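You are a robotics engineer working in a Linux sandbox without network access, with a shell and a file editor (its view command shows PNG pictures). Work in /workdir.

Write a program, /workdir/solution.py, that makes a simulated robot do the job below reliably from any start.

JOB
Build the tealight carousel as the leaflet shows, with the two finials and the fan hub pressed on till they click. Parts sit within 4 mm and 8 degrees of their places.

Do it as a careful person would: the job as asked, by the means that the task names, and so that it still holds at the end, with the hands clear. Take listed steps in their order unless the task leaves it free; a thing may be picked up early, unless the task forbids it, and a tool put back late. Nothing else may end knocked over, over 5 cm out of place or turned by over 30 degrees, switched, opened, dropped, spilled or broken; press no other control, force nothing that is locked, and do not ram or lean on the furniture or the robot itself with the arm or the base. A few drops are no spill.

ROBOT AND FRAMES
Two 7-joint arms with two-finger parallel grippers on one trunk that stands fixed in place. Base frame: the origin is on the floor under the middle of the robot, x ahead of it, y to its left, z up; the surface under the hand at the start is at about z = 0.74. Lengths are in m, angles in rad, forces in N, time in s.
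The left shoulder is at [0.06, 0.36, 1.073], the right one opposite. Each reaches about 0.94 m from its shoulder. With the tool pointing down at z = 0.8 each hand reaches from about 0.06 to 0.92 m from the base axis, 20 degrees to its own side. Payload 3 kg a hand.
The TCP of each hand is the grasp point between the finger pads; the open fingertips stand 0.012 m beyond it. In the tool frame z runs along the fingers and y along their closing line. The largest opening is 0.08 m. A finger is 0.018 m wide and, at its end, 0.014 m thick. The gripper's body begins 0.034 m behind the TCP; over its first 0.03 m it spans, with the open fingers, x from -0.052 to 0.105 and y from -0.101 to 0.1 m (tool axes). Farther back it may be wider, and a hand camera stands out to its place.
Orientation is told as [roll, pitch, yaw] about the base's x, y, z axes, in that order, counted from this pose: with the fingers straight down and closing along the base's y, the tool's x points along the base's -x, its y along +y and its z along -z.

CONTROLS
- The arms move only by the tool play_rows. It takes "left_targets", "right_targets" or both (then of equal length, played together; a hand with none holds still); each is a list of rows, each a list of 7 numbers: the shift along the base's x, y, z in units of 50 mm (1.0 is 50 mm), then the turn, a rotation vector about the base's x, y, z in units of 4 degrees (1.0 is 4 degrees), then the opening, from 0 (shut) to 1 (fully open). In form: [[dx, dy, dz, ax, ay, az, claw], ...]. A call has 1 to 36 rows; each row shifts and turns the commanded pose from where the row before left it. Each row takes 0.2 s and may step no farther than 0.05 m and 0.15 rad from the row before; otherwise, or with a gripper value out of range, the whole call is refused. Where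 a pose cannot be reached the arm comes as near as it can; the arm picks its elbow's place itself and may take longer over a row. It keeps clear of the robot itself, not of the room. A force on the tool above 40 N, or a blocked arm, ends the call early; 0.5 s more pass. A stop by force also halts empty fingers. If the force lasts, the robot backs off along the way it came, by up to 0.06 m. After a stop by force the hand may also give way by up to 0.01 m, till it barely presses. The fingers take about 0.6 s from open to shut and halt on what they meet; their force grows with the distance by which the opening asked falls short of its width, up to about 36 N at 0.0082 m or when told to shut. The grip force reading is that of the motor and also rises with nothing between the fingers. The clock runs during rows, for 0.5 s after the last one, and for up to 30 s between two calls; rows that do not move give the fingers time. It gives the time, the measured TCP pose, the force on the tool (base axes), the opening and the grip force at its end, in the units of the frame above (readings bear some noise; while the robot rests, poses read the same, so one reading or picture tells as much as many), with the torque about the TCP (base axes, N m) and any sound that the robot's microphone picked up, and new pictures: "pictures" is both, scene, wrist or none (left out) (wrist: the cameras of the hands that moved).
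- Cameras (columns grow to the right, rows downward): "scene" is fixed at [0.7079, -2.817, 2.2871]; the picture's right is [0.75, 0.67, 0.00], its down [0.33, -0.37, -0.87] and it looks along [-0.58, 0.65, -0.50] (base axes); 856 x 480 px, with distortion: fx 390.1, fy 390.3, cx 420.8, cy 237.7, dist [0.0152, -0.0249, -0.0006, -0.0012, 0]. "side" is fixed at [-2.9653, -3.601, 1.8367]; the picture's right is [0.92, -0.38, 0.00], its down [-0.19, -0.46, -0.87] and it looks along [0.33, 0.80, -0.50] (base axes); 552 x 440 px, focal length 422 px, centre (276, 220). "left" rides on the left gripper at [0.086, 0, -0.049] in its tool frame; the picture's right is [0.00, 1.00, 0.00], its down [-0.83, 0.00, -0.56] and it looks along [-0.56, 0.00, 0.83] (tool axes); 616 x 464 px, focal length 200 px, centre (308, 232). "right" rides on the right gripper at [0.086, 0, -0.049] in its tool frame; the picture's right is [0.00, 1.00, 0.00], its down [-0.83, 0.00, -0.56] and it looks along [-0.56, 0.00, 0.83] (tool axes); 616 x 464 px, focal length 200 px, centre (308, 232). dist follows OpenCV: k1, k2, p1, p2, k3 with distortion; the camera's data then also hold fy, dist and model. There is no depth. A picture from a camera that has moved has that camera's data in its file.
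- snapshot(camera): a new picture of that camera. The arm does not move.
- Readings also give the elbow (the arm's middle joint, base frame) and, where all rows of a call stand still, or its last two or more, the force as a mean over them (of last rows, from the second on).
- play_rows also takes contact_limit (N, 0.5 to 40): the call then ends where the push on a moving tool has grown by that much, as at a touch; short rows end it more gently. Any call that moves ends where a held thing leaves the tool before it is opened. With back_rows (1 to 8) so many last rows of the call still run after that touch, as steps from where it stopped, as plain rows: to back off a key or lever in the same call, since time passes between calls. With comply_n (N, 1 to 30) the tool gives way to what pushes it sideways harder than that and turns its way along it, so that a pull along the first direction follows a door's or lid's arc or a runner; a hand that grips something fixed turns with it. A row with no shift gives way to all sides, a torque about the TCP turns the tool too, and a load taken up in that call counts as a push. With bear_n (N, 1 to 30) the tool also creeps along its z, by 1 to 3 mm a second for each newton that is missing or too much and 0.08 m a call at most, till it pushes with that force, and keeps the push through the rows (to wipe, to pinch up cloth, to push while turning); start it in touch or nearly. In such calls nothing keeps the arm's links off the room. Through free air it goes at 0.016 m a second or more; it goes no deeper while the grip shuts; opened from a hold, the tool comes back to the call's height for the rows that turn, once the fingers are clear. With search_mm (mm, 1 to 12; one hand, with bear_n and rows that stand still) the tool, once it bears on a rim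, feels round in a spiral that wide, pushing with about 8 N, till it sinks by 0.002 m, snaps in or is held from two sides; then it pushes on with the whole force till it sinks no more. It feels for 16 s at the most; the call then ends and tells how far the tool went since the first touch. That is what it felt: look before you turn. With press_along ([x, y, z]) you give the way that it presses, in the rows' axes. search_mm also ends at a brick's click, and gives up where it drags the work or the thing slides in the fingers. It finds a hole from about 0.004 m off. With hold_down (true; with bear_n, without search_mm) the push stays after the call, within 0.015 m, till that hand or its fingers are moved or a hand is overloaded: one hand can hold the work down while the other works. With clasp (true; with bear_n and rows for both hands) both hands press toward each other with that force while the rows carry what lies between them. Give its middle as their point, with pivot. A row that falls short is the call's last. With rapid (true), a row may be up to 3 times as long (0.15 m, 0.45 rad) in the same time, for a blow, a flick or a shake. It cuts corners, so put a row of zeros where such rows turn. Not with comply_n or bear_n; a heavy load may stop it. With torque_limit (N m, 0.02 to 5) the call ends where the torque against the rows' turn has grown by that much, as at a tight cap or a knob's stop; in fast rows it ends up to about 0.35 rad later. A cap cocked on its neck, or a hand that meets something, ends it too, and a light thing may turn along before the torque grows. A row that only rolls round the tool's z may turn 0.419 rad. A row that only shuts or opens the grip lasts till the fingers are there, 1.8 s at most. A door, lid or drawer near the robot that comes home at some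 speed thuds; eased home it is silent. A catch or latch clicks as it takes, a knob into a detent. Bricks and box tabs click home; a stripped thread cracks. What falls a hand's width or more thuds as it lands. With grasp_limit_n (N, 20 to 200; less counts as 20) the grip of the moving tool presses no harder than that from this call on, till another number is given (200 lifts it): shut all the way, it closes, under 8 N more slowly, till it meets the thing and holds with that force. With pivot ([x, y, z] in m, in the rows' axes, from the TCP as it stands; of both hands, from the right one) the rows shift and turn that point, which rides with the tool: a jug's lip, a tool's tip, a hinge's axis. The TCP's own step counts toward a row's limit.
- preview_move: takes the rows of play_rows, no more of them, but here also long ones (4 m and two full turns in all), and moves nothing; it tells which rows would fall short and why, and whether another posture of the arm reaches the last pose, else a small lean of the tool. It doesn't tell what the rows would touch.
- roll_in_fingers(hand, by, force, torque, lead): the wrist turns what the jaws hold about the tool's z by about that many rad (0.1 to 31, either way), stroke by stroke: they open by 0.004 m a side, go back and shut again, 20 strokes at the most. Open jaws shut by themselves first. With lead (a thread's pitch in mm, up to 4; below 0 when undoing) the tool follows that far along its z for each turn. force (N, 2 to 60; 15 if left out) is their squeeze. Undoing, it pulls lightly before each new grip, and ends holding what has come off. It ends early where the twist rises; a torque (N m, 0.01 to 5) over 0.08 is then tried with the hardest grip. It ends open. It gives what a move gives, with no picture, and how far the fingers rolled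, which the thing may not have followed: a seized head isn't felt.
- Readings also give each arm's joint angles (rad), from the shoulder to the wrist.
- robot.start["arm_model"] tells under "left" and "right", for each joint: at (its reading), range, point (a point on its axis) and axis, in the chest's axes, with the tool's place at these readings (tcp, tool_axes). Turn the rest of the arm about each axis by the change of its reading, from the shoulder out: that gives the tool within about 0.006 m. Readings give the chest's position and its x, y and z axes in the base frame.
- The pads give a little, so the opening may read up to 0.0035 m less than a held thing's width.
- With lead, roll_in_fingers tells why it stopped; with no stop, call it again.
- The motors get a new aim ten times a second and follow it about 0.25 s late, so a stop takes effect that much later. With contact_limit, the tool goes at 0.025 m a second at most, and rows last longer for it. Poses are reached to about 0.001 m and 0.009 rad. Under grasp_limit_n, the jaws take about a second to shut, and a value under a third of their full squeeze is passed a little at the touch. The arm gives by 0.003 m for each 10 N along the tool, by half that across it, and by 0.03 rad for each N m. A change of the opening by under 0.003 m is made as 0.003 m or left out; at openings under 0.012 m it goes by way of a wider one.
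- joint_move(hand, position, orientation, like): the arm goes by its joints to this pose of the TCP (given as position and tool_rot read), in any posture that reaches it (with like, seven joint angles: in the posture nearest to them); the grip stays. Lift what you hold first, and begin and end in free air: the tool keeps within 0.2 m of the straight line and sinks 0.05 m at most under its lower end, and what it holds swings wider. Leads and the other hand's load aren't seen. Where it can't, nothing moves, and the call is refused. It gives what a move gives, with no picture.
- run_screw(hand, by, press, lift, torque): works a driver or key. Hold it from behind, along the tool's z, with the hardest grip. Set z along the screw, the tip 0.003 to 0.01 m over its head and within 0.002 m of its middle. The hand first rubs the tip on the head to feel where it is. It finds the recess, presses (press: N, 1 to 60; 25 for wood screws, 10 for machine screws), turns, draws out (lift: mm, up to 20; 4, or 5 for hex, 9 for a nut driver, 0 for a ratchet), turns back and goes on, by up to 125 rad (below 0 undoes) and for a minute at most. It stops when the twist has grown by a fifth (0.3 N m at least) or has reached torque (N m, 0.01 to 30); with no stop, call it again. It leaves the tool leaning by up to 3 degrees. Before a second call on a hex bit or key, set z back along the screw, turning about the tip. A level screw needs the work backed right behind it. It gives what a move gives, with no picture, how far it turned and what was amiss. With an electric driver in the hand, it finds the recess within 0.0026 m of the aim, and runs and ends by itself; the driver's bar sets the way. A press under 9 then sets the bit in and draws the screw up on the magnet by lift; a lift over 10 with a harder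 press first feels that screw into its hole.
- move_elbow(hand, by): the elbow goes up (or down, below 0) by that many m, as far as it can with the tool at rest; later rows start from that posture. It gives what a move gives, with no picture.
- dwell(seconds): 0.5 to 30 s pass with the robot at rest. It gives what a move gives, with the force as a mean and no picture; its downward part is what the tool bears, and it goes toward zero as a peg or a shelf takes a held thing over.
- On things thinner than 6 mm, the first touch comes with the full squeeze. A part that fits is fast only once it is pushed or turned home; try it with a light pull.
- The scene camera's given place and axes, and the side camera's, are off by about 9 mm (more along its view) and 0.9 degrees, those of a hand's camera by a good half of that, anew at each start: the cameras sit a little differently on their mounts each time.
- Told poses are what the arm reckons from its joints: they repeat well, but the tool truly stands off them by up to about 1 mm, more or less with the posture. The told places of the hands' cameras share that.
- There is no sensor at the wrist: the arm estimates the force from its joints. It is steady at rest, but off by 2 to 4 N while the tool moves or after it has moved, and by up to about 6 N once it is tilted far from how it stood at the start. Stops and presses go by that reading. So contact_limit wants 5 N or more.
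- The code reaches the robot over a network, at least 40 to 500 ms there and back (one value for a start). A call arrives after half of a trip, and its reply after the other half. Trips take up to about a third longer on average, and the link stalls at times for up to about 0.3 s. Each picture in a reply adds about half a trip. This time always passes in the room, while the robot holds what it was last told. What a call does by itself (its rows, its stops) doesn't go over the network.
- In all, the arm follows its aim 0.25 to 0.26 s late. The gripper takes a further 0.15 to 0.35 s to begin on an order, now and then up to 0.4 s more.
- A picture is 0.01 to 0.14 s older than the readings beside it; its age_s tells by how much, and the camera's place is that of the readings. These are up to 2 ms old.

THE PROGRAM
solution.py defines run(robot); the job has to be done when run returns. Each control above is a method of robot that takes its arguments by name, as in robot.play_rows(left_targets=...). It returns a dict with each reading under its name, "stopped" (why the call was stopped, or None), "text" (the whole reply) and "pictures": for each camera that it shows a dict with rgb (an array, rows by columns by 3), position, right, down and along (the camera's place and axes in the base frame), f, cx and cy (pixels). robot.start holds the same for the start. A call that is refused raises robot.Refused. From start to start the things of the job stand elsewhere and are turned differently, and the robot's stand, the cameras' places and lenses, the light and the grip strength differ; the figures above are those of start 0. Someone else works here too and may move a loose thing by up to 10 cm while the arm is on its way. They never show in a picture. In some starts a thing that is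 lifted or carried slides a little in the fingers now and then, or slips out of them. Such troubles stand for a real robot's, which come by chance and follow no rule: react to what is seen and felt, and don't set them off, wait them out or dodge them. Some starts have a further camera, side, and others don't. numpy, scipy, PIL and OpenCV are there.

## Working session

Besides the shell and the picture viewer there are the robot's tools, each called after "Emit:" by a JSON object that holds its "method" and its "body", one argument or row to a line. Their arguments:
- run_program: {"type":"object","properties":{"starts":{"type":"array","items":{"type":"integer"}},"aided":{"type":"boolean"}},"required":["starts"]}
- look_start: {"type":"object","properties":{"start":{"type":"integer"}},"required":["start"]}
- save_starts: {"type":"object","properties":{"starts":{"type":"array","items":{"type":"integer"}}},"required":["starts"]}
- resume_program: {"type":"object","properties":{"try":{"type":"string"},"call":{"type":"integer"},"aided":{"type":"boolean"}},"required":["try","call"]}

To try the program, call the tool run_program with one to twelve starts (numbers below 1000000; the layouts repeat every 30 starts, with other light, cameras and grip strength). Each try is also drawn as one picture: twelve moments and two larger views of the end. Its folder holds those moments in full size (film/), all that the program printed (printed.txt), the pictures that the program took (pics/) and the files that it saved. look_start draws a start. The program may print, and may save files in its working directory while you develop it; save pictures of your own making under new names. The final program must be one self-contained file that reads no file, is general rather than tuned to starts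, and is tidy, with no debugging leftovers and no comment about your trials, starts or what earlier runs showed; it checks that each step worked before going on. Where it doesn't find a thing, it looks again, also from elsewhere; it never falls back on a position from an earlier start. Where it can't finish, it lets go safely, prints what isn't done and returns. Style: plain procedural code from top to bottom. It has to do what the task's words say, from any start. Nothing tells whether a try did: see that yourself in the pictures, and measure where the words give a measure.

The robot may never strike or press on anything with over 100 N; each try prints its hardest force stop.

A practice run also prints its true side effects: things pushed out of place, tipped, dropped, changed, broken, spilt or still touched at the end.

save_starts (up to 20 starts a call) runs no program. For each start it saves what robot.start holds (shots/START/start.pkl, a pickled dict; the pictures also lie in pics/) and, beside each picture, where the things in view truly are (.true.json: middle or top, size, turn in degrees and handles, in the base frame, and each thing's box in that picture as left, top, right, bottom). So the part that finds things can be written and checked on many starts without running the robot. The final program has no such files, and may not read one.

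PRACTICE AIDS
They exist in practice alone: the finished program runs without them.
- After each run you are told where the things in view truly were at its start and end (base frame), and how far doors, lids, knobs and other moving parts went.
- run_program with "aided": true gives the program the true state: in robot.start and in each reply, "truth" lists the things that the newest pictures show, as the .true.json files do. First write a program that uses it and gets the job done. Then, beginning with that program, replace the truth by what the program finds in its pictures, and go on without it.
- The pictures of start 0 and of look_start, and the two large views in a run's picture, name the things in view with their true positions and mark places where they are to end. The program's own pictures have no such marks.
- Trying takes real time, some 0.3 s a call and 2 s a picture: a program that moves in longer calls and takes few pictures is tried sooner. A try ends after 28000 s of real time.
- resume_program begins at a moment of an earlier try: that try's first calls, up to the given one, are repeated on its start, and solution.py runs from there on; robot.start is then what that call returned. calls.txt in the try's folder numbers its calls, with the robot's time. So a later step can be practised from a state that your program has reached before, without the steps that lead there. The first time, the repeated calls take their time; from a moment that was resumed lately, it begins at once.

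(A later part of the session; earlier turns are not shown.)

```bash
cd /workdir && wc -l src/*.py x/*.py && cat build.py && cat src/a_geometry.py src/b_parts.py
```

```text
   96 src/a_geometry.py
   83 src/b_parts.py
  368 src/c_vision.py
   78 src/d_motion.py
  151 src/e_room.py
  113 src/e_things.py
  184 src/f_survey.py
  129 src/g_grasp.py
  214 src/h_job.py
   60 x/common.py
   46 x/e1.py
   24 x/e2.py
   14 x/e3.py
   25 x/e4.py
    7 x/s1.py
 1592 total
#!/usr/bin/env python3
# build.py final | dev [extra files] | resume RUN CALL [extra files]
import sys,glob,pickle,base64
text=''.join(open(f).read() for f in sorted(glob.glob('/workdir/src/[a-y]_*.py')))
mode=sys.argv[1]; extra=sys.argv[2:]
if mode=='final':
    text=''.join(l for l in text.splitlines(True) if '#DEV' not in l)
else:
    resume=None
    if mode=='resume':
        run,call=extra[:2]; extra=extra[2:]
        resume=(int(call),base64.b64encode(pickle.load(open(f'/workdir/runs/{run}/state.pkl','rb'))['checks'][int(call)]).decode())
    text+=''.join(open(f).read() for f in extra)+open('/workdir/x/common.py').read()+f'RESUME = {resume!r}\n'
open('/workdir/solution.py','w').write(text.rstrip()+'\n')
"""Builds the tealight carousel in the leaflet's order with the two hand cameras.

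Poses are 4 x 4 matrices in the base frame, lengths are in metres and angles in
degrees. The shapes of the parts and of the hand are written in millimetres.
"""
from functools import lru_cache

import cv2
import numpy as np
from numpy.linalg import inv, norm
from scipy.optimize import least_squares
from scipy.spatial import ConvexHull
from scipy.spatial.transform import Rotation

MM = 0.001
HANDS = ("left", "right")
UP = np.array([0.0, 0.0, 1.0])


# ---------------------------------------------------------------- geometry

def frame(position=(0, 0, 0), yaw=0.0, pitch=0.0, roll=0.0):
    pose = np.eye(4)
    pose[:3, :3] = Rotation.from_euler("xyz", [roll, pitch, yaw], degrees=True).as_matrix()
    pose[:3, 3] = position
    return pose


def apply(pose, points):
    return np.asarray(points, float) @ pose[:3, :3].T + pose[:3, 3]


def shifted(pose, by):
    result = pose.copy()
    result[:3, 3] += by
    return result


def raised(pose, by):
    return shifted(pose, by * UP)


def nudged(pose, step):
    """The pose shifted by step[:3] and turned about its own origin by the rotation vector step[3:]."""
    result = pose.copy()
    result[:3, :3] = Rotation.from_rotvec(step[3:], degrees=True).as_matrix() @ pose[:3, :3]
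    result[:3, 3] += step[:3]
    return result


def step_between(start, end):
    turn = Rotation.from_matrix(end[:3, :3] @ start[:3, :3].T).as_rotvec(degrees=True)
    return np.r_[end[:3, 3] - start[:3, 3], turn]


def heading(vector):
    return np.degrees(np.arctan2(vector[..., 1], vector[..., 0]))


def toward(angle):
    return np.array([np.cos(np.radians(angle)), np.sin(np.radians(angle)), 0.0])


def wrapped(angle, period=360.0):
    return (angle + period / 2) % period - period / 2


def tilt(pose):
    return np.degrees(np.arccos(np.clip(pose[..., 2, 2], -1, 1)))


def apart(a, b):
    """Horizontal distance between two poses."""
    return norm(a[:2, 3] - b[:2, 3])


def ring(radius, z):
    angle = np.linspace(0, 2 * np.pi, int(24 + radius), endpoint=False)
    return MM * np.c_[radius * np.cos(angle), radius * np.sin(angle), np.full(len(angle), z)]


def turned(*profile):
    """Corners of a convex turned piece, given as (radius, height) pairs."""
    return np.vstack([ring(radius, z) for radius, z in profile])


def block(xs, ys, zs):
    return MM * np.array([[x, y, z] for x in xs for y in ys for z in zs], float)


def border(half_x, half_y, z):
    """Points round a rectangle."""
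    steps = np.linspace(-0.9, 0.9, 7)
    return np.vstack([block(half_x * steps, (-half_y, half_y), [z]), block((-half_x, half_x), half_y * steps, [z])])


# ---------------------------------------------------------------- the parts

# Colours after white balance: log red/green, log blue/green, tolerance, least and most brightness.
COLOURS = {
    "brown": (0.43, -0.43, 0.15, 0, 9), "pine": (0.16, -0.33, 0.12, 0, 9), "beech": (0.25, -0.44, 0.15, 0, 9),
    "red": (1.05, -0.08, 0.45, 0, 9), "green": (-0.62, -0.55, 0.29, 0, 9), "blue": (-0.35, 0.55, 0.37, 0, 9),
    "brass": (0.28, -0.90, 0.42, 0, 9), "wax": (0.055, -0.135, 0.07, 0.35, 9), "metal": (0.0, 0.0, 0.12, 0, 9),
    "paper": (0.035, -0.075, 0.08, 0.55, 9), "grey": (0.0, -0.02, 0.08, 0.15, 0.85),
}
PILLAR_SPOTS = [frame([x * MM, 0, 0]) for x in (-80, 80)]
TEALIGHT_SPOTS = [frame(MM * (75 * toward(angle) - 7 * UP)) for angle in (50, 130, 230, 310)]
TREE_SPOTS = [frame(MM * (31 * toward(angle) + 14.5 * UP)) for angle in (30, 150, 270)]
VANE_SPOTS = [frame(MM * (21 * toward(angle) + 25.5 * UP), angle) for angle in range(0, 360, 60)]
BLADE = np.vstack([block([x], (-y, y), (-1.1, 1.1)) for x, y in ((25, 5), (47, 16), (85, 21), (93, 15), (96, 0.1))])
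BLADE_SPOT = frame([0, 0, 6 * MM], roll=25)
SHEET = frame(pitch=-60)

# Each thing: its convex pieces with their colours, the outlines of its holes, and after how many degrees round its
# upright axis it looks the same (0: always). Flat things also give points just inside and outside their face.
PARTS = {
    "base": dict(
        pieces=[("brown", turned((100, -20), (100, -1.5), (98.5, 0)))], period=180,
        holes=[ring(3.0, -1)] + [apply(spot, ring(5.0, -1)) for spot in PILLAR_SPOTS],
        inside=np.vstack([ring(90, 0)[::4], ring(45, 0)[::8]]), outside=ring(112, -10)[::5]),
    "tray": dict(
        pieces=[("grey", block((-150, 150), (-130, 130), (-18, 0)))], period=180, holes=[],
        inside=border(142, 122, 0), outside=border(162, 142, -9)),
    "rack": dict(
        pieces=[("grey", block((-150, 150), (-130, 130), (-18, 0))), (None, block((-140, 140), (1, 17), (0, 16)))],
        period=360, holes=[], inside=border(142, 122, 0), outside=border(162, 142, -9)),
    "leaflet": dict(
        pieces=[("paper", apply(SHEET, block((5, 305), (-211, 211), (-2, 0)))),
                (None, np.vstack([block((8, 205), (-211, 211), [0]), block([160], (-211, 211), [255])]))],
        period=360, holes=[],
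        inside=apply(SHEET, np.vstack([block([12], range(-200, 201, 25), [0]),
                                       block(range(30, 300, 30), (-204, 204), [0])])),
        outside=np.vstack([block([-8], range(-200, 201, 25), [0]),
                           apply(SHEET, block(range(20, 150, 20), (-222, 222), [0]))])),
    "tealight": dict(
        pieces=[("metal", turned((18.9, 0), (18.9, 15)))], period=0, holes=[], face=ring(18.7, 15),
        inside=np.vstack([ring(16, 15)[::3], ring(8, 15)[::8]]), outside=ring(23, 15)[::4]),
    "turntable": dict(
        pieces=[("pine", turned((46.5, 3), (47.6, 4), (47.6, 13.5), (46.5, 14.5))),
                ("brass", turned((2.7, 14.5), (2.7, 131), (1.9, 132))),
                (None, turned((2.7, -14), (2.7, 3)))],
        holes=[apply(spot, ring(3.5, -1)) for spot in TREE_SPOTS], period=120),
    "tree": dict(
        pieces=[("green", turned((11.6, 8.7), (11.6, 16.3), (9, 23))),
                ("green", turned((9.5, 23), (9.5, 27), (5.8, 34))),
                ("green", turned((6.6, 34), (0.3, 47.5))),
                ("beech", turned((7.3, 0), (7.3, 8.7))), (None, turned((3.4, -8), (3.4, 0)))],
        holes=[], period=0),
    "pillar": dict(
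        pieces=[("beech", turned((7.4, 19), (8.6, 35), (8.6, 62), (7.8, 74))),
                ("beech", turned((8.7, 0), (8.7, 9.3), (7, 13))),
                ("beech", turned((7, 13), (8.9, 16.5), (7.4, 20))),
                ("beech", turned((7.8, 74), (8.9, 79.5), (7, 83))),
                ("beech", turned((7, 83), (8.8, 87), (8.8, 95))),
                ("beech", turned((3.9, 95), (3.9, 114), (3.1, 115))),
                (None, turned((4.8, -14), (4.8, 0)))],
        holes=[], period=0),
    "beam": dict(
        pieces=[("brown", np.vstack([block((-93, 93), (-11.9, 11.9), (1.4, 10.6)),
                                     block((-91.6, 91.6), (-10.5, 10.5), (0, 12))]))],
        holes=[ring(3.5, 10.3)] + [apply(spot, ring(4.4, 10.3)) for spot in PILLAR_SPOTS], period=180),
    "finial": dict(
        pieces=[("blue", turned((7.5, 0), (7.5, 9.6))),
                ("blue", turned((6.4, 9.6), (6.4, 14.3), (4.3, 18.4), (0.3, 21.9)))],
        holes=[], period=0),
    "hub": dict(
        pieces=[("red", turned((28.3, 10), (29.1, 10.8), (29.1, 24.7), (28.3, 25.5))),
                ("red", turned((11, 0), (11.8, 0.8), (11.8, 10)))],
        holes=[apply(spot, block((-4.7, 4.7), (-3.1, 3.1), [-0.6])) for spot in VANE_SPOTS], period=60),
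    "vane": dict(
        pieces=[("pine", apply(BLADE_SPOT, BLADE)),
                ("pine", block((-6.1, 35), (-5, 5), (0, 11.7))),
                (None, block((-4.5, 4.5), (-2.8, 2.8), (-10.3, 0)))],
        holes=[], period=360,
        inside=np.vstack([block(range(-3, 50, 8), [0], [6]), apply(BLADE_SPOT, block((52, 70, 88), (-13, 0, 13), [0]))]),
        outside=np.vstack([block((-2, 10, 22), (-15, 15), [6]), block((-15, 104), (-6, 0, 6), [6])])),
}
```

```bash
cd /workdir && cat src/c_vision.py src/d_motion.py
```

```text
# ---------------------------------------------------------------- seeing

CAMERA_PLACE = np.array([0.086, 0.0, -0.049])
FINGERS_DOWN = np.diag([-1.0, 1.0, -1.0, 1.0])


def tool_of(reply, hand):
    roll, pitch, yaw = np.degrees(reply[hand + "_tool_rot"])
    return frame(reply[hand + "_position"], yaw, pitch, roll) @ FINGERS_DOWN


def make_view(reply, picture, hand, mount, white):
    axes = Rotation.from_matrix(np.c_[picture["right"], picture["down"], picture["along"]]).as_matrix()
    view = dict(hand=hand, tool=tool_of(reply, hand), opening=reply[hand + "_width"], axes=axes, f=picture["f"],
                centre=np.array([picture["cx"], picture["cy"]]) - 0.5, rgb=picture["rgb"].astype(np.float32),
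                white=np.float32(white), maps={})
    return aim_view(view, mount)


def project(view, points):
    local = (points - view["camera"][:3, 3]) @ view["camera"][:3, :3]
    return view["centre"] + view["f"] * local[..., :2] / np.maximum(local[..., 2:], 0.005)


def sample(image, pixels):
    """The image's values at pixel positions of any shape; 0 outside it."""
    flat = np.clip(pixels, -9, 9999).reshape(-1, 2).astype(np.float32)
    grid = np.pad(flat, ((0, 512 - len(flat) % 512), (0, 0))).reshape(-1, 512, 2)
    values = cv2.remap(image, grid, None, cv2.INTER_LINEAR)
    return values.reshape(-1, *image.shape[2:])[:len(flat)].reshape(pixels.shape[:-1] + image.shape[2:])


def hand_pieces(opening):
    """Fingers and palm as convex pieces in the tool frame."""
    finger = MM * np.array([[x, y, z] for x in (-10.5, 10.5)
                            for y, z in ((-0.5, 13), (15, 13), (27, -18), (27, -36), (-0.5, -36))])
    finger[:, 1] += opening / 2
    return [finger, finger * [1, -1, 1], block((-23, 23), (-102, 102), (-33, -70))]


def place_camera(view, mount):
    view["camera"] = np.eye(4)
    view["camera"][:3, :3] = view["axes"] @ Rotation.from_rotvec(mount[3:], degrees=True).as_matrix()
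    view["camera"][:3, 3] = apply(view["tool"], CAMERA_PLACE + mount[:3])


def masked(view, pieces):
    """The view with these pieces, given by their corners in the room, left out of account."""
    free = view["free"].copy()
    for corners in pieces:
        hull = cv2.convexHull(np.clip(project(view, corners), -9999, 9999).round().astype(np.int32))
        cv2.fillConvexPoly(free, hull, 0)
        cv2.polylines(free, [hull], True, 0, 2)
    return dict(view, free=free)


def aim_view(view, mount):
    """Corrects the view's camera by its mounting error and masks the hand out of the picture."""
    place_camera(view, mount)
    view["free"] = np.pad(np.ones(np.array(view["rgb"].shape[:2]) - 8, np.float32), 4)
    view["free"] = masked(view, [apply(view["tool"], piece) for piece in hand_pieces(view["opening"])])["free"]
    return view


def likeness(view, colour):
    """Per pixel, from 0 to 1, how well the picture matches a colour."""
    if colour not in view["maps"]:
        soft = cv2.GaussianBlur(view["rgb"], (0, 0), 1.0) / view["white"] + 0.04
        light = soft.mean(axis=2)
        if colour == "dark":
            match = 1 / (1 + (light / cv2.GaussianBlur(light, (0, 0), 7) / 0.7) ** 4)
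        else:
            red, blue, tolerance, least, most = COLOURS[colour]
            distance = np.hypot(np.log(soft[..., 0] / soft[..., 1]) - red, np.log(soft[..., 2] / soft[..., 1]) - blue)
            match = np.clip(0.5 + 5 * np.minimum(light - least, most - light), 0, 1) / (1 + (distance / tolerance) ** 4)
        view["maps"][colour] = match.astype(np.float32)
    return view["maps"][colour]


def trace(view, pose, corners):
    """Points along a convex piece's outline in the picture: in the part's frame, as pixels, and their normals."""
    pixels = project(view, apply(pose, corners))
    order = cv2.convexHull(pixels.astype(np.float32), returnPoints=False)[:, 0]
    order = np.r_[order, order[0]]
    sides = np.diff(pixels[order], axis=0)
    lengths = norm(sides, axis=1) + 1e-9
    ends = np.cumsum(lengths)
    along = np.linspace(0, ends[-1], int(np.clip(ends[-1] / 2.5, 10, 160)), endpoint=False) + 1e-6
    side = np.minimum(np.searchsorted(ends, along), len(ends) - 1)
    share = (1 - (ends[side] - along) / lengths[side])[:, None]
    points = corners[order[side]] * (1 - share) + corners[order[side + 1]] * share
    normals = sides[side][:, ::-1] * [1, -1] / lengths[side, None]
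    return points, project(view, apply(pose, points)), normals


def covered(pixels, outline):
    """Which pixels lie within a traced outline."""
    _, rim, normals = outline
    return ((pixels[:, None] - rim) * normals).sum(axis=2).max(axis=1) < 0


def outlines(view, part, pose):
    """The visible outlines of a part as (colour, points, pixels, normals)."""
    traces = [trace(view, pose, corners) for _, corners in part["pieces"]]
    result = []
    for (colour, _), own in zip(part["pieces"], traces):
        keep = np.ones(len(own[0]), bool)
        for other in traces:
            if other is not own:
                keep &= ~covered(own[1] + 0.3 * own[2], other)
        if colour in COLOURS:
            result.append((colour, *(array[keep] for array in own)))
    flats = [("dark", hole, 0.45) for hole in part["holes"]]
    if "face" in part:
        flats.append(("wax", part["face"], 0.15))
    for colour, corners, least in flats:
        sight = view["camera"][:3, 3] - apply(pose, corners.mean(axis=0))
        if sight @ pose[:3, 2] > least * norm(sight):
            result.append((colour, *trace(view, pose, corners)))
    return result


def find_edges(view, part, pose, span):
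    """Looks up to span pixels across the part's outline for its true edge.

    Gives one row for each outline point in view: the point (3), its edge's pixel (2), the normal (2) and a weight.
    """
    rows = [np.zeros((0, 8))]
    offsets = np.arange(-span - 2.5, span + 2.6, 0.5)
    for colour, points, pixels, normals in outlines(view, part, pose):
        seen = sample(view["free"], pixels) > 0.99
        if not seen.any():
            continue
        points, pixels, normals = points[seen], pixels[seen], normals[seen]
        across = pixels[:, None] + normals[:, None] * offsets[:, None]
        along = normals[:, None, ::-1] * [0.8, -0.8]
        rgb = sum(sample(view["rgb"], across + side * along) for side in (-1, 0, 1)) / (3 * view["white"])
        match = sample(likeness(view, colour), across) * sample(view["free"], across)
        change = norm(rgb[:, 6:-2] - rgb[:, 2:-6], axis=2)
        strength = change * match[:, :-8] * (1.0 if colour == "metal" else 1.15 - match[:, 8:])
        peaks = (change[:, 1:-1] >= change[:, :-2]) & (change[:, 1:-1] >= change[:, 2:])
        strength = strength[:, 1:-1] * peaks * sample(view["free"], across[:, 9:-1])
        best = np.argmax(strength / (1 + (offsets[5:-5] / span) ** 2), axis=1)
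        index = np.arange(len(best))
        before, at, after = (change[index, best + k] for k in range(3))
        offset = offsets[best + 5] + 0.25 * np.clip((after - before) / (2 * at - before - after + 1e-9), -1, 1)
        contrast = strength[index, best] / (0.2 + 0.8 * np.minimum(rgb[index, best + 5].mean(axis=1), 1))
        weight = np.clip((contrast - 0.02) / 0.06, 0, 1)
        rows.append(np.c_[points, pixels + normals * offset[:, None], normals, weight])
    return np.vstack(rows)


def misfit(view, pose, edges):
    """How many pixels each outline point lies off its edge."""
    return ((project(view, apply(pose, edges[:, :3])) - edges[:, 3:5]) * edges[:, 5:7]).sum(axis=1)


def support(views, pose, edges):
    """The share of the outline in view that lies on an edge of the right colour."""
    good = np.concatenate([rows[:, 7] * (np.abs(misfit(view, pose, rows)) < 1.0) for view, rows in zip(views, edges)])
    return good.sum() / max(len(good), 20)


def robust(errors, scale):
    return np.sign(errors) * scale * np.sqrt(np.log1p((errors / scale) ** 2))


def fit(views, part, pose, play, spans=(6, 3, 2), pivot=None):
    """Moves a part onto its edges in the views. Gives its pose and its support.

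    play tells how far it may be off along (mm) and about (degrees) the axes of pivot, by default those of the room.
    """
    play = np.array(play, float) * [MM, MM, MM, 1, 1, 1]
    free = np.eye(6)[:, play > 0] * play[:, None]
    values = np.zeros(free.shape[1])
    pivot = frame(pose[:3, 3]) if pivot is None else pivot
    offset = inv(pivot) @ pose

    def moved(trial):
        return pivot @ nudged(np.eye(4), free @ trial) @ offset

    def errors(trial):
        now = moved(trial)
        return np.concatenate([rows[:, 7] * robust(misfit(view, now, rows), span / 4)
                               for view, rows in zip(views, edges)] + [trial])

    for span in spans:
        edges = [find_edges(view, part, moved(values), span) for view in views]
        values = least_squares(errors, values, max_nfev=8).x
    return moved(values), support(views, moved(values), edges)


def colour_score(views, colour, points, facing=None):
    """The mean match with a colour over points (... x n x 3) in all views that show them, or their face."""
    total = weight = 0
    for view in views:
        pixels = project(view, points)
        free = sample(view["free"], pixels)
        sight = view["camera"][:3, 3] - points[..., 0, :]
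        distance = norm(sight, axis=-1)
        trust = np.minimum(0.3 / distance, 1) ** 2
        if facing is not None:
            trust = trust * np.clip(((sight * facing).sum(axis=-1) / distance - 0.15) / 0.2, 0, 1)
        total = total + trust * (free * sample(likeness(view, colour), pixels)).sum(axis=-1)
        weight = weight + trust * free.sum(axis=-1)
    return total / (weight + 0.15 * points.shape[-2])


def spin_onto_holes(views, part, pose):
    """The pose turned about its own axis till its holes lie on dark spots."""
    middles = np.array([hole.mean(axis=0) for hole in part["holes"]])
    yaws = np.arange(-part["period"] / 2 - 2, part["period"] / 2 + 2.1)
    scores = colour_score(views, "dark", np.array([apply(pose @ frame(yaw=yaw), middles) for yaw in yaws]))
    return pose @ frame(yaw=yaws[2 + np.argmax(np.convolve(scores, np.ones(5), "valid") - 0.002 * np.abs(yaws[2:-2]))])


def measure(views, part, pose, play, pivot=None):
    """Fits a part to the views from a pose that is nearly right. Gives its pose and its support."""
    if part["holes"] and part["period"] < 180:
        pose = fit(views, dict(part, holes=[]), pose, play, (8, 4), pivot)[0]
        pose = spin_onto_holes(views, part, pose)
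    return fit(views, part, pose, play, (8, 5, 4, 3, 2), pivot)


def solve_mount(views, base):
    """Finds how the camera truly sits on the hand from several views of the base.

    Gives the mounting error, the base's pose and the support of the worst view.
    """
    scale = np.array([10 * MM] * 3 + [1.0] * 3 + [20 * MM, 20 * MM, 5 * MM, 10.0])
    values = np.zeros(10)

    def arrange(trial):
        trial = trial * scale
        for view in views:
            place_camera(view, trial[:6])
        return nudged(base, np.r_[trial[6:9], 0, 0, trial[9]])

    for span in (28, 10, 4, 3, 2, 2):
        pose = arrange(values)
        for view in views:
            aim_view(view, values[:6] * scale[:6])
        if span == 3:
            spun = spin_onto_holes(views, PARTS["base"], pose)
            base[:3, :3], pose = spun[:3, :3], spun
        part = PARTS["base"] if span <= 3 else dict(PARTS["base"], holes=[])
        edges = [find_edges(view, part, pose, span) for view in views]

        def errors(trial):
            moved = arrange(trial)
            return np.concatenate([rows[:, 7] * robust(misfit(view, moved, rows), span / 4)
                                   for view, rows in zip(views, edges)] + [trial])

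        values = least_squares(errors, values, max_nfev=15).x
    pose = arrange(values)
    return values[:6] * scale[:6], pose, min(support([view], pose, [rows]) for view, rows in zip(views, edges))


def probes(part):
    """The colour by which a part is found, and points within it that must show that colour."""
    colour = "wax" if "face" in part else part["pieces"][0][0]
    if "inside" in part:
        return colour, part["inside"]
    own = [corners for each, corners in part["pieces"] if each == colour]
    pick = np.random.default_rng(0)
    return colour, np.vstack([corners.mean(axis=0) + share * pick.permutation(corners - corners.mean(axis=0))[:count]
                              for corners in own for share, count in ((0.9, 24 // len(own)), (0.5, 12 // len(own)))])


def pose_scores(views, part, places, turns):
    """How well the part shows with the middle of its probes at these places and turned by these matrices."""
    colour, inside = probes(part)
    facing = turns[..., 2] if "face" in part else None
    scores = [colour_score(views, colour, places[..., None, :] + (points - inside.mean(axis=0)) @ turns.swapaxes(-1, -2),
                           facing) for points in (inside, part.get("outside")) if points is not None]
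    return scores[0] - sum(scores[1:])


def climb(views, part, place, turn, play):
    """Betters a rough pose by trying poses round it."""
    dice = np.random.default_rng(0)
    for size in (1.0, 0.6, 0.35, 0.2):
        steps = np.vstack([np.zeros(6), dice.uniform(-size, size, (150, 6)) * play])
        places = place + MM * steps[:, :3]
        turns = Rotation.from_rotvec(steps[:, 3:], degrees=True).as_matrix() @ turn
        scores = pose_scores(views, part, places, turns)
        best = np.argmax(np.where(scores >= scores.max() - 0.01, -norm(
            places - places[scores >= scores.max() - 0.01].mean(axis=0), axis=1), -np.inf))
        place, turn = places[best], turns[best]
    pose = np.eye(4)
    pose[:3, :3], pose[:3, 3] = turn, place - turn @ probes(part)[1].mean(axis=0)
    return pose, scores[best]


def attitudes(part, tumbled):
    """The ways in which a part may lie, as rotation matrices."""
    yaws = np.arange(0, 360, 20)
    if not tumbled:
        angles = [(0, 0, yaw) for yaw in np.arange(0, part["period"] if part["period"] >= 180 else 1, 10)]
    elif part["period"] >= 180:
        angles = [(roll, 0, yaw) for roll in range(0, part["period"], 45) for yaw in yaws]
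    else:
        angles = [(0, 0, 0), (180, 0, 0)] + [(0, pitch, yaw) for pitch in range(23, 160, 22) for yaw in yaws]
    return Rotation.from_euler("xyz", angles, degrees=True).as_matrix()


def lattice(centre, reach, step):
    axes = [middle + np.arange(-span, span + 1e-6, step) for middle, span in zip(centre, reach)]
    return np.stack(np.meshgrid(*axes, indexing="ij"), axis=-1).reshape(-1, 3)


def corners_of(thing):
    return [apply(thing["pose"], corners) for _, corners in PARTS[thing["kind"]]["pieces"]]


def middle_of(thing):
    return apply(thing["pose"], probes(PARTS[thing["kind"]])[1].mean(axis=0))


def find_flat(views, kind, places, yaws):
    """The pose of the base, a tray or the leaflet among these places and yaws, and how well it shows there."""
    part = PARTS[kind]
    turns = Rotation.from_euler("z", np.array(yaws, float)[:, None], degrees=True).as_matrix()
    middles = places[:, None] + turns @ part["inside"].mean(axis=0)
    scores = pose_scores(views, part, middles, turns)
    place, turn = np.unravel_index(np.argmax(scores), scores.shape)
    return climb(views, part, middles[place, turn], turns[turn], [10, 10, 0, 0, 0, 4])


def resting(lowest):
    """Whether a part whose lowest point is this high lies on the table, or on a tray or the base."""
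    return (np.abs(lowest - STATE["table"]) < 0.0035) | (np.abs(lowest - STATE["table"] - 0.019) < 0.004)


def find_parts(views, kind, places, count, tumbled):
    """Up to count things of a kind whose middles lie at any of these places."""
    part = PARTS[kind]
    colour, inside = probes(part)
    corners = np.vstack([each for _, each in part["pieces"]])
    turns = attitudes(part, tumbled)
    sway = 15 if tumbled else 3 if kind == "vane" else 0
    play = [4, 4, 4, sway, sway, 12 if tumbled or part["period"] >= 180 else 0]
    shown = colour_score(views, colour, places[:, None])
    if tumbled and "face" in part:
        shown = np.max([colour_score([view], colour, places[:, None] + ring(4, 0)[::7]) for view in views], axis=0)
    places = places[np.argsort(-shown)[:np.clip(np.sum(shown > 0.2), 1, 12000 if len(turns) < 5 else 3000)]]
    scores = np.vstack([pose_scores(views, part, some[:, None], turns)
                        for some in np.array_split(places, len(places) * len(turns) // 20000 + 1)])
    if "face" in part:
        scores *= resting(places[:, 2:] + ((corners - inside.mean(axis=0)) @ turns[:, 2].T).min(axis=0))
    found = []
    for _ in range(count + (15 if tumbled else 6)):
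        place, turn = np.unravel_index(np.argmax(scores), scores.shape)
        if scores[place, turn] < 0.3 or len(found) == count:
            break
        scores[norm(places - places[place], axis=1) < 0.01] = 0
        pose, score = climb(views, part, places[place], turns[turn], play)
        if score < 0.35:
            continue
        pose, good = measure(views, part, pose, play)
        note("  cand", kind, tumbled, (apply(pose, inside.mean(axis=0)) - known("base")[0]["pose"][:3, 3]) / MM, round(tilt(pose)), "score %.2f good %.2f low %.1f" % (score, good, (apply(pose, corners)[:, 2].min() - STATE["table"]) / MM))  #DEV
        if good > 0.5 and ("face" not in part or resting(apply(pose, corners)[:, 2].min())):
            found.append(dict(kind=kind, pose=pose, host=None))
            views = [masked(view, corners_of(found[-1])) for view in views]
            scores[norm(places - middle_of(found[-1]), axis=1) < 0.025] = 0
    return found


# ---------------------------------------------------------------- moving

SHOULDERS = {"left": np.array([0.06, 0.36, 1.073]), "right": np.array([0.06, -0.36, 1.073])}
WRIST_MIDDLE = {"left": -45.0, "right": 45.0}
ROW_UNITS = np.array([0.05] * 3 + [4.0] * 3)
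ARMS = {hand: dict(mount=np.zeros(6), white=np.full(3, 150.0), opening=0.08, held=None) for hand in HANDS}
STATE = dict(robot=None, reply=None, hand=None, aim=None, table=0.74, things=[])


def tool_now(hand):
    return tool_of(STATE["reply"], hand)


def aim_of(hand):
    """The commanded pose; that of a hand that has been idle is where it stands."""
    return STATE["aim"] if STATE["hand"] == hand else tool_now(hand)


def coordinates(hand, tool):
    """x, y, z, yaw, pitch and roll of a tool pose, the yaw counted as the wrist's last joint would turn."""
    roll, pitch, yaw = Rotation.from_matrix((tool @ FINGERS_DOWN)[:3, :3]).as_euler("xyz", degrees=True)
    middle = heading(tool[:3, 3] - SHOULDERS[hand]) + WRIST_MIDDLE[hand]
    return np.r_[tool[:3, 3], middle + wrapped(yaw - middle), pitch, roll]


def between(hand, start, end, stride):
    """Tool poses from start to end, at most stride apart."""
    start, end = coordinates(hand, start), coordinates(hand, end)
    count = np.ceil(max(norm((end - start)[:3]) / stride, np.abs(end - start)[3:].sum() / 8, 1))
    return [frame(each[:3], *each[3:]) @ FINGERS_DOWN for each in np.linspace(start, end, int(count) + 1)[1:]]


def rows_along(hand, poses):
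    claw = float(np.clip(ARMS[hand]["opening"] / 0.08, 0, 1))
    return [(step_between(start, end) / ROW_UNITS).tolist() + [claw]
            for start, end in zip([aim_of(hand)] + poses, poses)]


def play(hand, poses, pictures="none", **options):
    """Moves the tool through the poses, one a row. Gives the last reply."""
    for first in range(0, len(poses), 36):
        part = poses[first:first + 36]
        reply = STATE["robot"].play_rows(**{hand + "_targets": rows_along(hand, part)}, **options,
                                         pictures=pictures if first + 36 >= len(poses) else "none")
        aim, tool = part[-1], tool_of(reply, hand)
        if reply["stopped"]:
            line = np.vstack([np.linspace(start[:3, 3], end[:3, 3], 20)
                              for start, end in zip([aim_of(hand)] + part, part)])
            nearest = np.argmin(norm(line - tool[:3, 3], axis=1))
            aim = shifted(part[nearest // 20], line[nearest] - part[nearest // 20][:3, 3])
        error = step_between(aim, tool)
        aim = nudged(aim, error * (1 if norm(error[:3]) > 1.3 * MM or norm(error[3:]) > 0.7 else 0.3))
        STATE.update(reply=reply, hand=hand, aim=aim)
        if reply["stopped"]:
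            break
    return reply


def move(hand, *goals, stride=0.04, still=0, **options):
    """Moves the tool in straight lines through the goals."""
    poses = [aim_of(hand)]
    for goal in goals:
        poses += between(hand, poses[-1], goal, stride)
    return play(hand, poses[1:] + poses[-1:] * still, **options)


def grip(hand, opening):
    """Sets the fingers' opening and gives the one they reach."""
    ARMS[hand]["opening"] = opening
    return play(hand, [aim_of(hand)] * 2)[hand + "_width"]


def view_here(hand):
    """Lets the hand come to rest and takes a view."""
    reply = play(hand, [aim_of(hand)] * 2, pictures="wrist")
    return make_view(reply, reply["pictures"][hand], hand, ARMS[hand]["mount"], ARMS[hand]["white"])
```

```bash
cd /workdir && cat src/e_room.py src/e_things.py
```

```text
# ---------------------------------------------------------------- keeping clear

FAR = 0.03
FOLDED, STRETCHED = 0.19, 0.71
PARKED = {hand: frame([0.33, side * 0.55, 1.05]) @ FINGERS_DOWN for hand, side in zip(HANDS, (1, -1))}
PALM = [block((-23, 23), (-102, 102), (-33, -50)), block((-33, 33), (-102, 102), (-50, -100)),
        block((-53, 0), (-17, 17), (-39, -76)), block((68, 106), (-15, 15), (-33, -70)),
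        np.vstack([block((70, 90), (-7, 7), [-60]), block((20, 45), (-7, 7), [-115])]),
        turned((46, -100), (60, -170), (60, -280))]
FINGER = [block((-9.5, 9.5), (0, 14), (12.7, -5)),
          np.vstack([block((-10, 10), (2, 15), [-5]), block((-11, 11), (6, 27), (-18, -36))])]


def solid(pieces):
    """Convex pieces as their face planes and as points along their edges, for measuring gaps."""
    hulls = [ConvexHull(corners) for corners in pieces]
    points = np.vstack(pieces + [
        np.linspace(hull.points[hull.simplices], hull.points[np.roll(hull.simplices, 1, axis=1)], 40).reshape(-1, 3)
        for hull in hulls])
    points = points[np.unique(np.round(points / 0.004), axis=0, return_index=True)[1]]
    return dict(points=points, low=points.min(axis=0) - FAR, high=points.max(axis=0) + FAR,
                radius=norm(points, axis=1).max(), planes=[np.unique(hull.equations.round(6), axis=0) for hull in hulls])


@lru_cache(maxsize=None)
def solid_of(kind):
    return solid(PALM if kind == "palm" else [corners for _, corners in PARTS[kind]["pieces"]])


@lru_cache(maxsize=None)
def fingers(opening):
    return solid([(corners + [0, opening / 2, 0]) * [1, side, 1] for corners in FINGER for side in (1, -1)])


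def distance_to(shape, points):
    points = points[((points > shape["low"]) & (points < shape["high"])).all(axis=1)]
    if not len(points):
        return FAR
    return min((points @ planes[:, :3].T + planes[:, 3]).max(axis=1).min() for planes in shape["planes"])


def gap(shape, pose, things):
    """The least distance, up to FAR, from a solid at a pose to the table and the things."""
    least = min(FAR, apply(pose, shape["points"])[:, 2].min() - STATE["table"])
    for thing in things:
        other = solid_of(thing["kind"])
        relative = inv(thing["pose"]) @ pose
        if norm(relative[:3, 3]) < shape["radius"] + other["radius"] + FAR:
            least = min(least, distance_to(other, apply(relative, shape["points"])),
                        distance_to(shape, apply(inv(relative), other["points"])))
    return least


def others(*things):
    return [each for each in STATE["things"] if not any(each is thing for thing in things)]


def hand_gap(hand, tool):
    """The least distance from the hand and what it holds to anything else."""
    held = ARMS[hand]["held"]
    shapes = [(solid_of("palm"), tool), (fingers(held["width"] if held else round(ARMS[hand]["opening"], 3)), tool)]
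    if held:
        shapes.append((solid_of(held["kind"]), tool @ held["hold"]))
    return min(gap(shape, pose, others(held)) for shape, pose in shapes)


def stretch(hand, tool):
    """The distance from the shoulder to the wrist."""
    axis = tool[..., :3, 2]
    arm = tool[..., :3, 3] - 0.207 * axis - SHOULDERS[hand]
    return np.hypot((arm * axis).sum(axis=-1), norm(np.cross(arm, axis), axis=-1) - 0.088)


def twist(hand, tool):
    """How far the wrist's last joint is from the middle of its range."""
    return abs(wrapped(heading(-tool[..., 0]) - heading(tool[..., :3, 3] - SHOULDERS[hand]) - WRIST_MIDDLE[hand]))


def within_reach(hand, tool):
    """The pose shifted level, if need be, till the arm is neither stretched nor folded to its end."""
    outward = toward(heading(tool[:3, 3] - 0.207 * tool[:3, 2] - SHOULDERS[hand]))
    for _ in range(6):
        length = stretch(hand, tool)
        tool = shifted(tool, outward * (np.clip(length, FOLDED, STRETCHED) - length))
    return tool


def way(hand, start, goal, height):
    """Tool poses that lead up to a height, across and down to the goal."""
    up, over = (raised(pose, max(height - pose[2, 3], 0)) for pose in (start, goal))
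    poses = between(hand, start, up, 0.02) + [up] + between(hand, up, over, 0.035) + [over]
    return [within_reach(hand, pose) for pose in poses + between(hand, over, goal, 0.02)[:-1]] + [goal]


def feasible(hand, poses):
    """Asks the robot whether the arm can follow these poses."""
    some = [poses[k] for k in np.unique(np.linspace(0, len(poses) - 1, 30).round().astype(int))]
    try:
        reply = STATE["robot"].preview_move(**{hand + "_targets": rows_along(hand, some)})
    except STATE["robot"].Refused:
        return False
    return not any("fall short" in key for key in reply)


def lowest_way(hand, goal):
    """The lowest way to the goal that keeps clear of everything."""
    start = aim_of(hand)
    for height in np.arange(max(start[2, 3], goal[2, 3]), 1.17, 0.015):
        across = between(hand, *(raised(pose, height - pose[2, 3]) for pose in (start, goal)), 0.02)
        if all(hand_gap(hand, within_reach(hand, pose)) > 0.014 for pose in across):
            return way(hand, start, goal, height)
    return way(hand, start, goal, 1.17)


def raise_elbow(hand):
    """Brings the elbow back over the arm if it has swung aside."""
    aside = toward(heading(tool_now(hand)[:3, 3] - SHOULDERS[hand]) + 90)
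    if abs((STATE["reply"][hand + "_elbow"] - SHOULDERS[hand]) @ aside) > 0.1:
        STATE["reply"] = STATE["robot"].move_elbow(hand=hand, by=0.2)
        STATE.update(hand=hand, aim=tool_now(hand))


def park(hand):
    if apart(tool_now(hand), PARKED[hand]) > 0.05:
        play(hand, lowest_way(hand, PARKED[hand]))
        raise_elbow(hand)


def travel(hand, goal):
    """Takes the hand to the goal, with the other one out of its way. Tells if it got there."""
    park(HANDS[1 - HANDS.index(hand)])
    reply = play(hand, lowest_way(hand, goal))
    return not reply["stopped"] and norm(step_between(tool_now(hand), goal)[:3]) < 0.005


def look_from(hand, tool):
    """A view from this tool pose, or from as near above it as is safe; no view where the arm can't get there."""
    for lift in np.arange(0, 0.2, 0.01):
        goal = within_reach(hand, raised(tool, lift))
        if hand_gap(hand, goal) > 0.018:
            if twist(hand, goal) < 160 and feasible(hand, lowest_way(hand, goal)) and travel(hand, goal):
                return [view_here(hand)]
            break
    return []


def camera_at(place, yaw, lean=0.0, roll=0.0):
    """The tool pose that has the hand's camera at this place."""
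    return frame(place, yaw, -lean, roll) @ FINGERS_DOWN @ frame(-CAMERA_PLACE)


# ---------------------------------------------------------------- keeping track

# The leaflet's steps after the base: each part, what it goes on, and where.
STEPS = {
    "tealight": ("base", TEALIGHT_SPOTS), "turntable": ("base", [frame()]), "tree": ("turntable", TREE_SPOTS),
    "pillar": ("base", PILLAR_SPOTS), "beam": ("base", [frame(95 * MM * UP)]),
    "finial": ("beam", [raised(spot, 12 * MM) for spot in PILLAR_SPOTS]), "hub": ("turntable", [frame(124 * MM * UP)]),
    "vane": ("hub", VANE_SPOTS),
}


def known(kind):
    return [thing for thing in STATE["things"] if thing["kind"] == kind]


def alike(kind, pose):
    """All poses in which a part looks as it does in this one."""
    if not PARTS[kind]["period"] and tilt(pose) > 7:
        return [frame(pose[:3, 3], heading(pose[:3, 2]), tilt(pose)) @ frame(yaw=yaw) for yaw in np.arange(0, 360, 7.5)]
    return [pose @ frame(yaw=yaw) for yaw in range(0, 360, PARTS[kind]["period"] or 15)]


def free_places(kind):
    """Where a part of this kind is still wanted."""
    host_kind, spots = STEPS[kind]
    return [dict(cost=0, pose=pose, host=host) for host in known(host_kind) for spot in spots
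            if (host["host"] or host_kind == "base")
            and not any(thing["host"] and apart(thing["pose"], host["pose"] @ spot) < 0.01 for thing in known(kind))
            for pose in alike(kind, host["pose"] @ spot)]


def sits_at(thing, place):
    step = step_between(place, thing["pose"])
    spin = step[5] if PARTS[thing["kind"]]["period"] >= 180 else 0
    return norm(step[:2]) < 0.005 and abs(step[2]) < 0.003 and tilt(thing["pose"]) < 8 and abs(spin) < 8


def carry_along(thing, pose):
    """Notes a thing's new pose, and so that of all that sits on it."""
    for other in STATE["things"]:
        if other["host"] is thing:
            carry_along(other, pose @ inv(thing["pose"]) @ other["pose"])
    thing["pose"] = pose


def forget(thing):
    note("forget", thing["kind"], thing["pose"][:3, 3], bool(thing["host"]))  #DEV
    STATE["things"] = others(thing)
    for other in [each for each in STATE["things"] if each["host"] is thing]:
        forget(other)


def unhidden(views, thing, *spared):
    """The views with all that may stand in front of the thing masked out, but for the spared things."""
    level, result = middle_of(thing)[2] + 0.002, []
    for view in views:
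        held = ARMS[view["hand"]]["held"]
        if held:
            held["pose"] = view["tool"] @ held["hold"]
        result.append(masked(view, [corners for other in others(thing, *spared) if other["kind"] != "leaflet"
                                    for corners in corners_of(other) if corners[:, 2].max() > level]))
    return result


def as_seen(thing):
    """The thing's part without the holes that are filled."""
    part = PARTS[thing["kind"]]
    filled = [other["pose"][:2, 3] for other in STATE["things"] if other["host"] is thing
              or thing["kind"] == "beam" and other["host"]]
    holes = [hole for hole in part["holes"]
             if all(norm(apply(thing["pose"], hole.mean(axis=0))[:2] - each) > 0.009 for each in filled)]
    return dict(part, holes=holes, period=part["period"] if len(holes) == len(part["holes"]) else 30)


def may_be_at(views, part, pose, least):
    """Whether the views show a part at this pose, or too little of the place to tell."""
    edges = [find_edges(view, part, pose, 2) for view in views]
    note("   shown", sum(len(rows) for rows in edges), round(support(views, pose, edges), 2))  #DEV
    return sum(len(rows) for rows in edges) < 25 or support(views, pose, edges) > least


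def remeasure(thing, views):
    """The thing's pose as the views show it near where it was."""
    kind, pose, part = thing["kind"], thing["pose"], as_seen(thing)
    sway = 6 if tilt(pose) > 7 or kind in ("vane", "pillar", "turntable", "hub") else 0
    spin = 6 if part["holes"] or part["period"] >= 180 or tilt(pose) > 7 else 0
    start = pose if sway else frame(pose[:3, 3], heading(pose[:3, 0]))
    pose, good = measure(views, part, start, [4, 4, 1, sway, sway, spin])
    note("locate", thing["kind"], len(views), round(good, 2), (step_between(thing["pose"], pose) / [MM, MM, MM, 1, 1, 1]).round(1), pose[:3, 3], "tilt %.1f" % tilt(pose))  #DEV
    record("locate", thing, views, pose, good)  #DEV
    return pose


def locate(thing, views):
    """Measures a thing anew from close by. Tells if it is there, in the last view too."""
    part, views = as_seen(thing), unhidden(views, thing)
    pose = remeasure(thing, views)
    there = may_be_at(views, part, pose, 0.33) and may_be_at(views[-1:], part, pose, 0.2)
    if there:
        carry_along(thing, pose)
    return there


def in_place(thing, views):
    """Whether the views agree with where a thing is thought to be."""
    part, views = as_seen(thing), unhidden(views, thing)
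    if may_be_at(views, part, thing["pose"], 0.5):
        return True
    pose = remeasure(thing, views)
    moved = norm(middle_of(dict(thing, pose=pose)) - middle_of(thing))
    return moved < 0.006 and tilt(inv(pose) @ thing["pose"]) < 9 and may_be_at(views, part, pose, 0.25)
```

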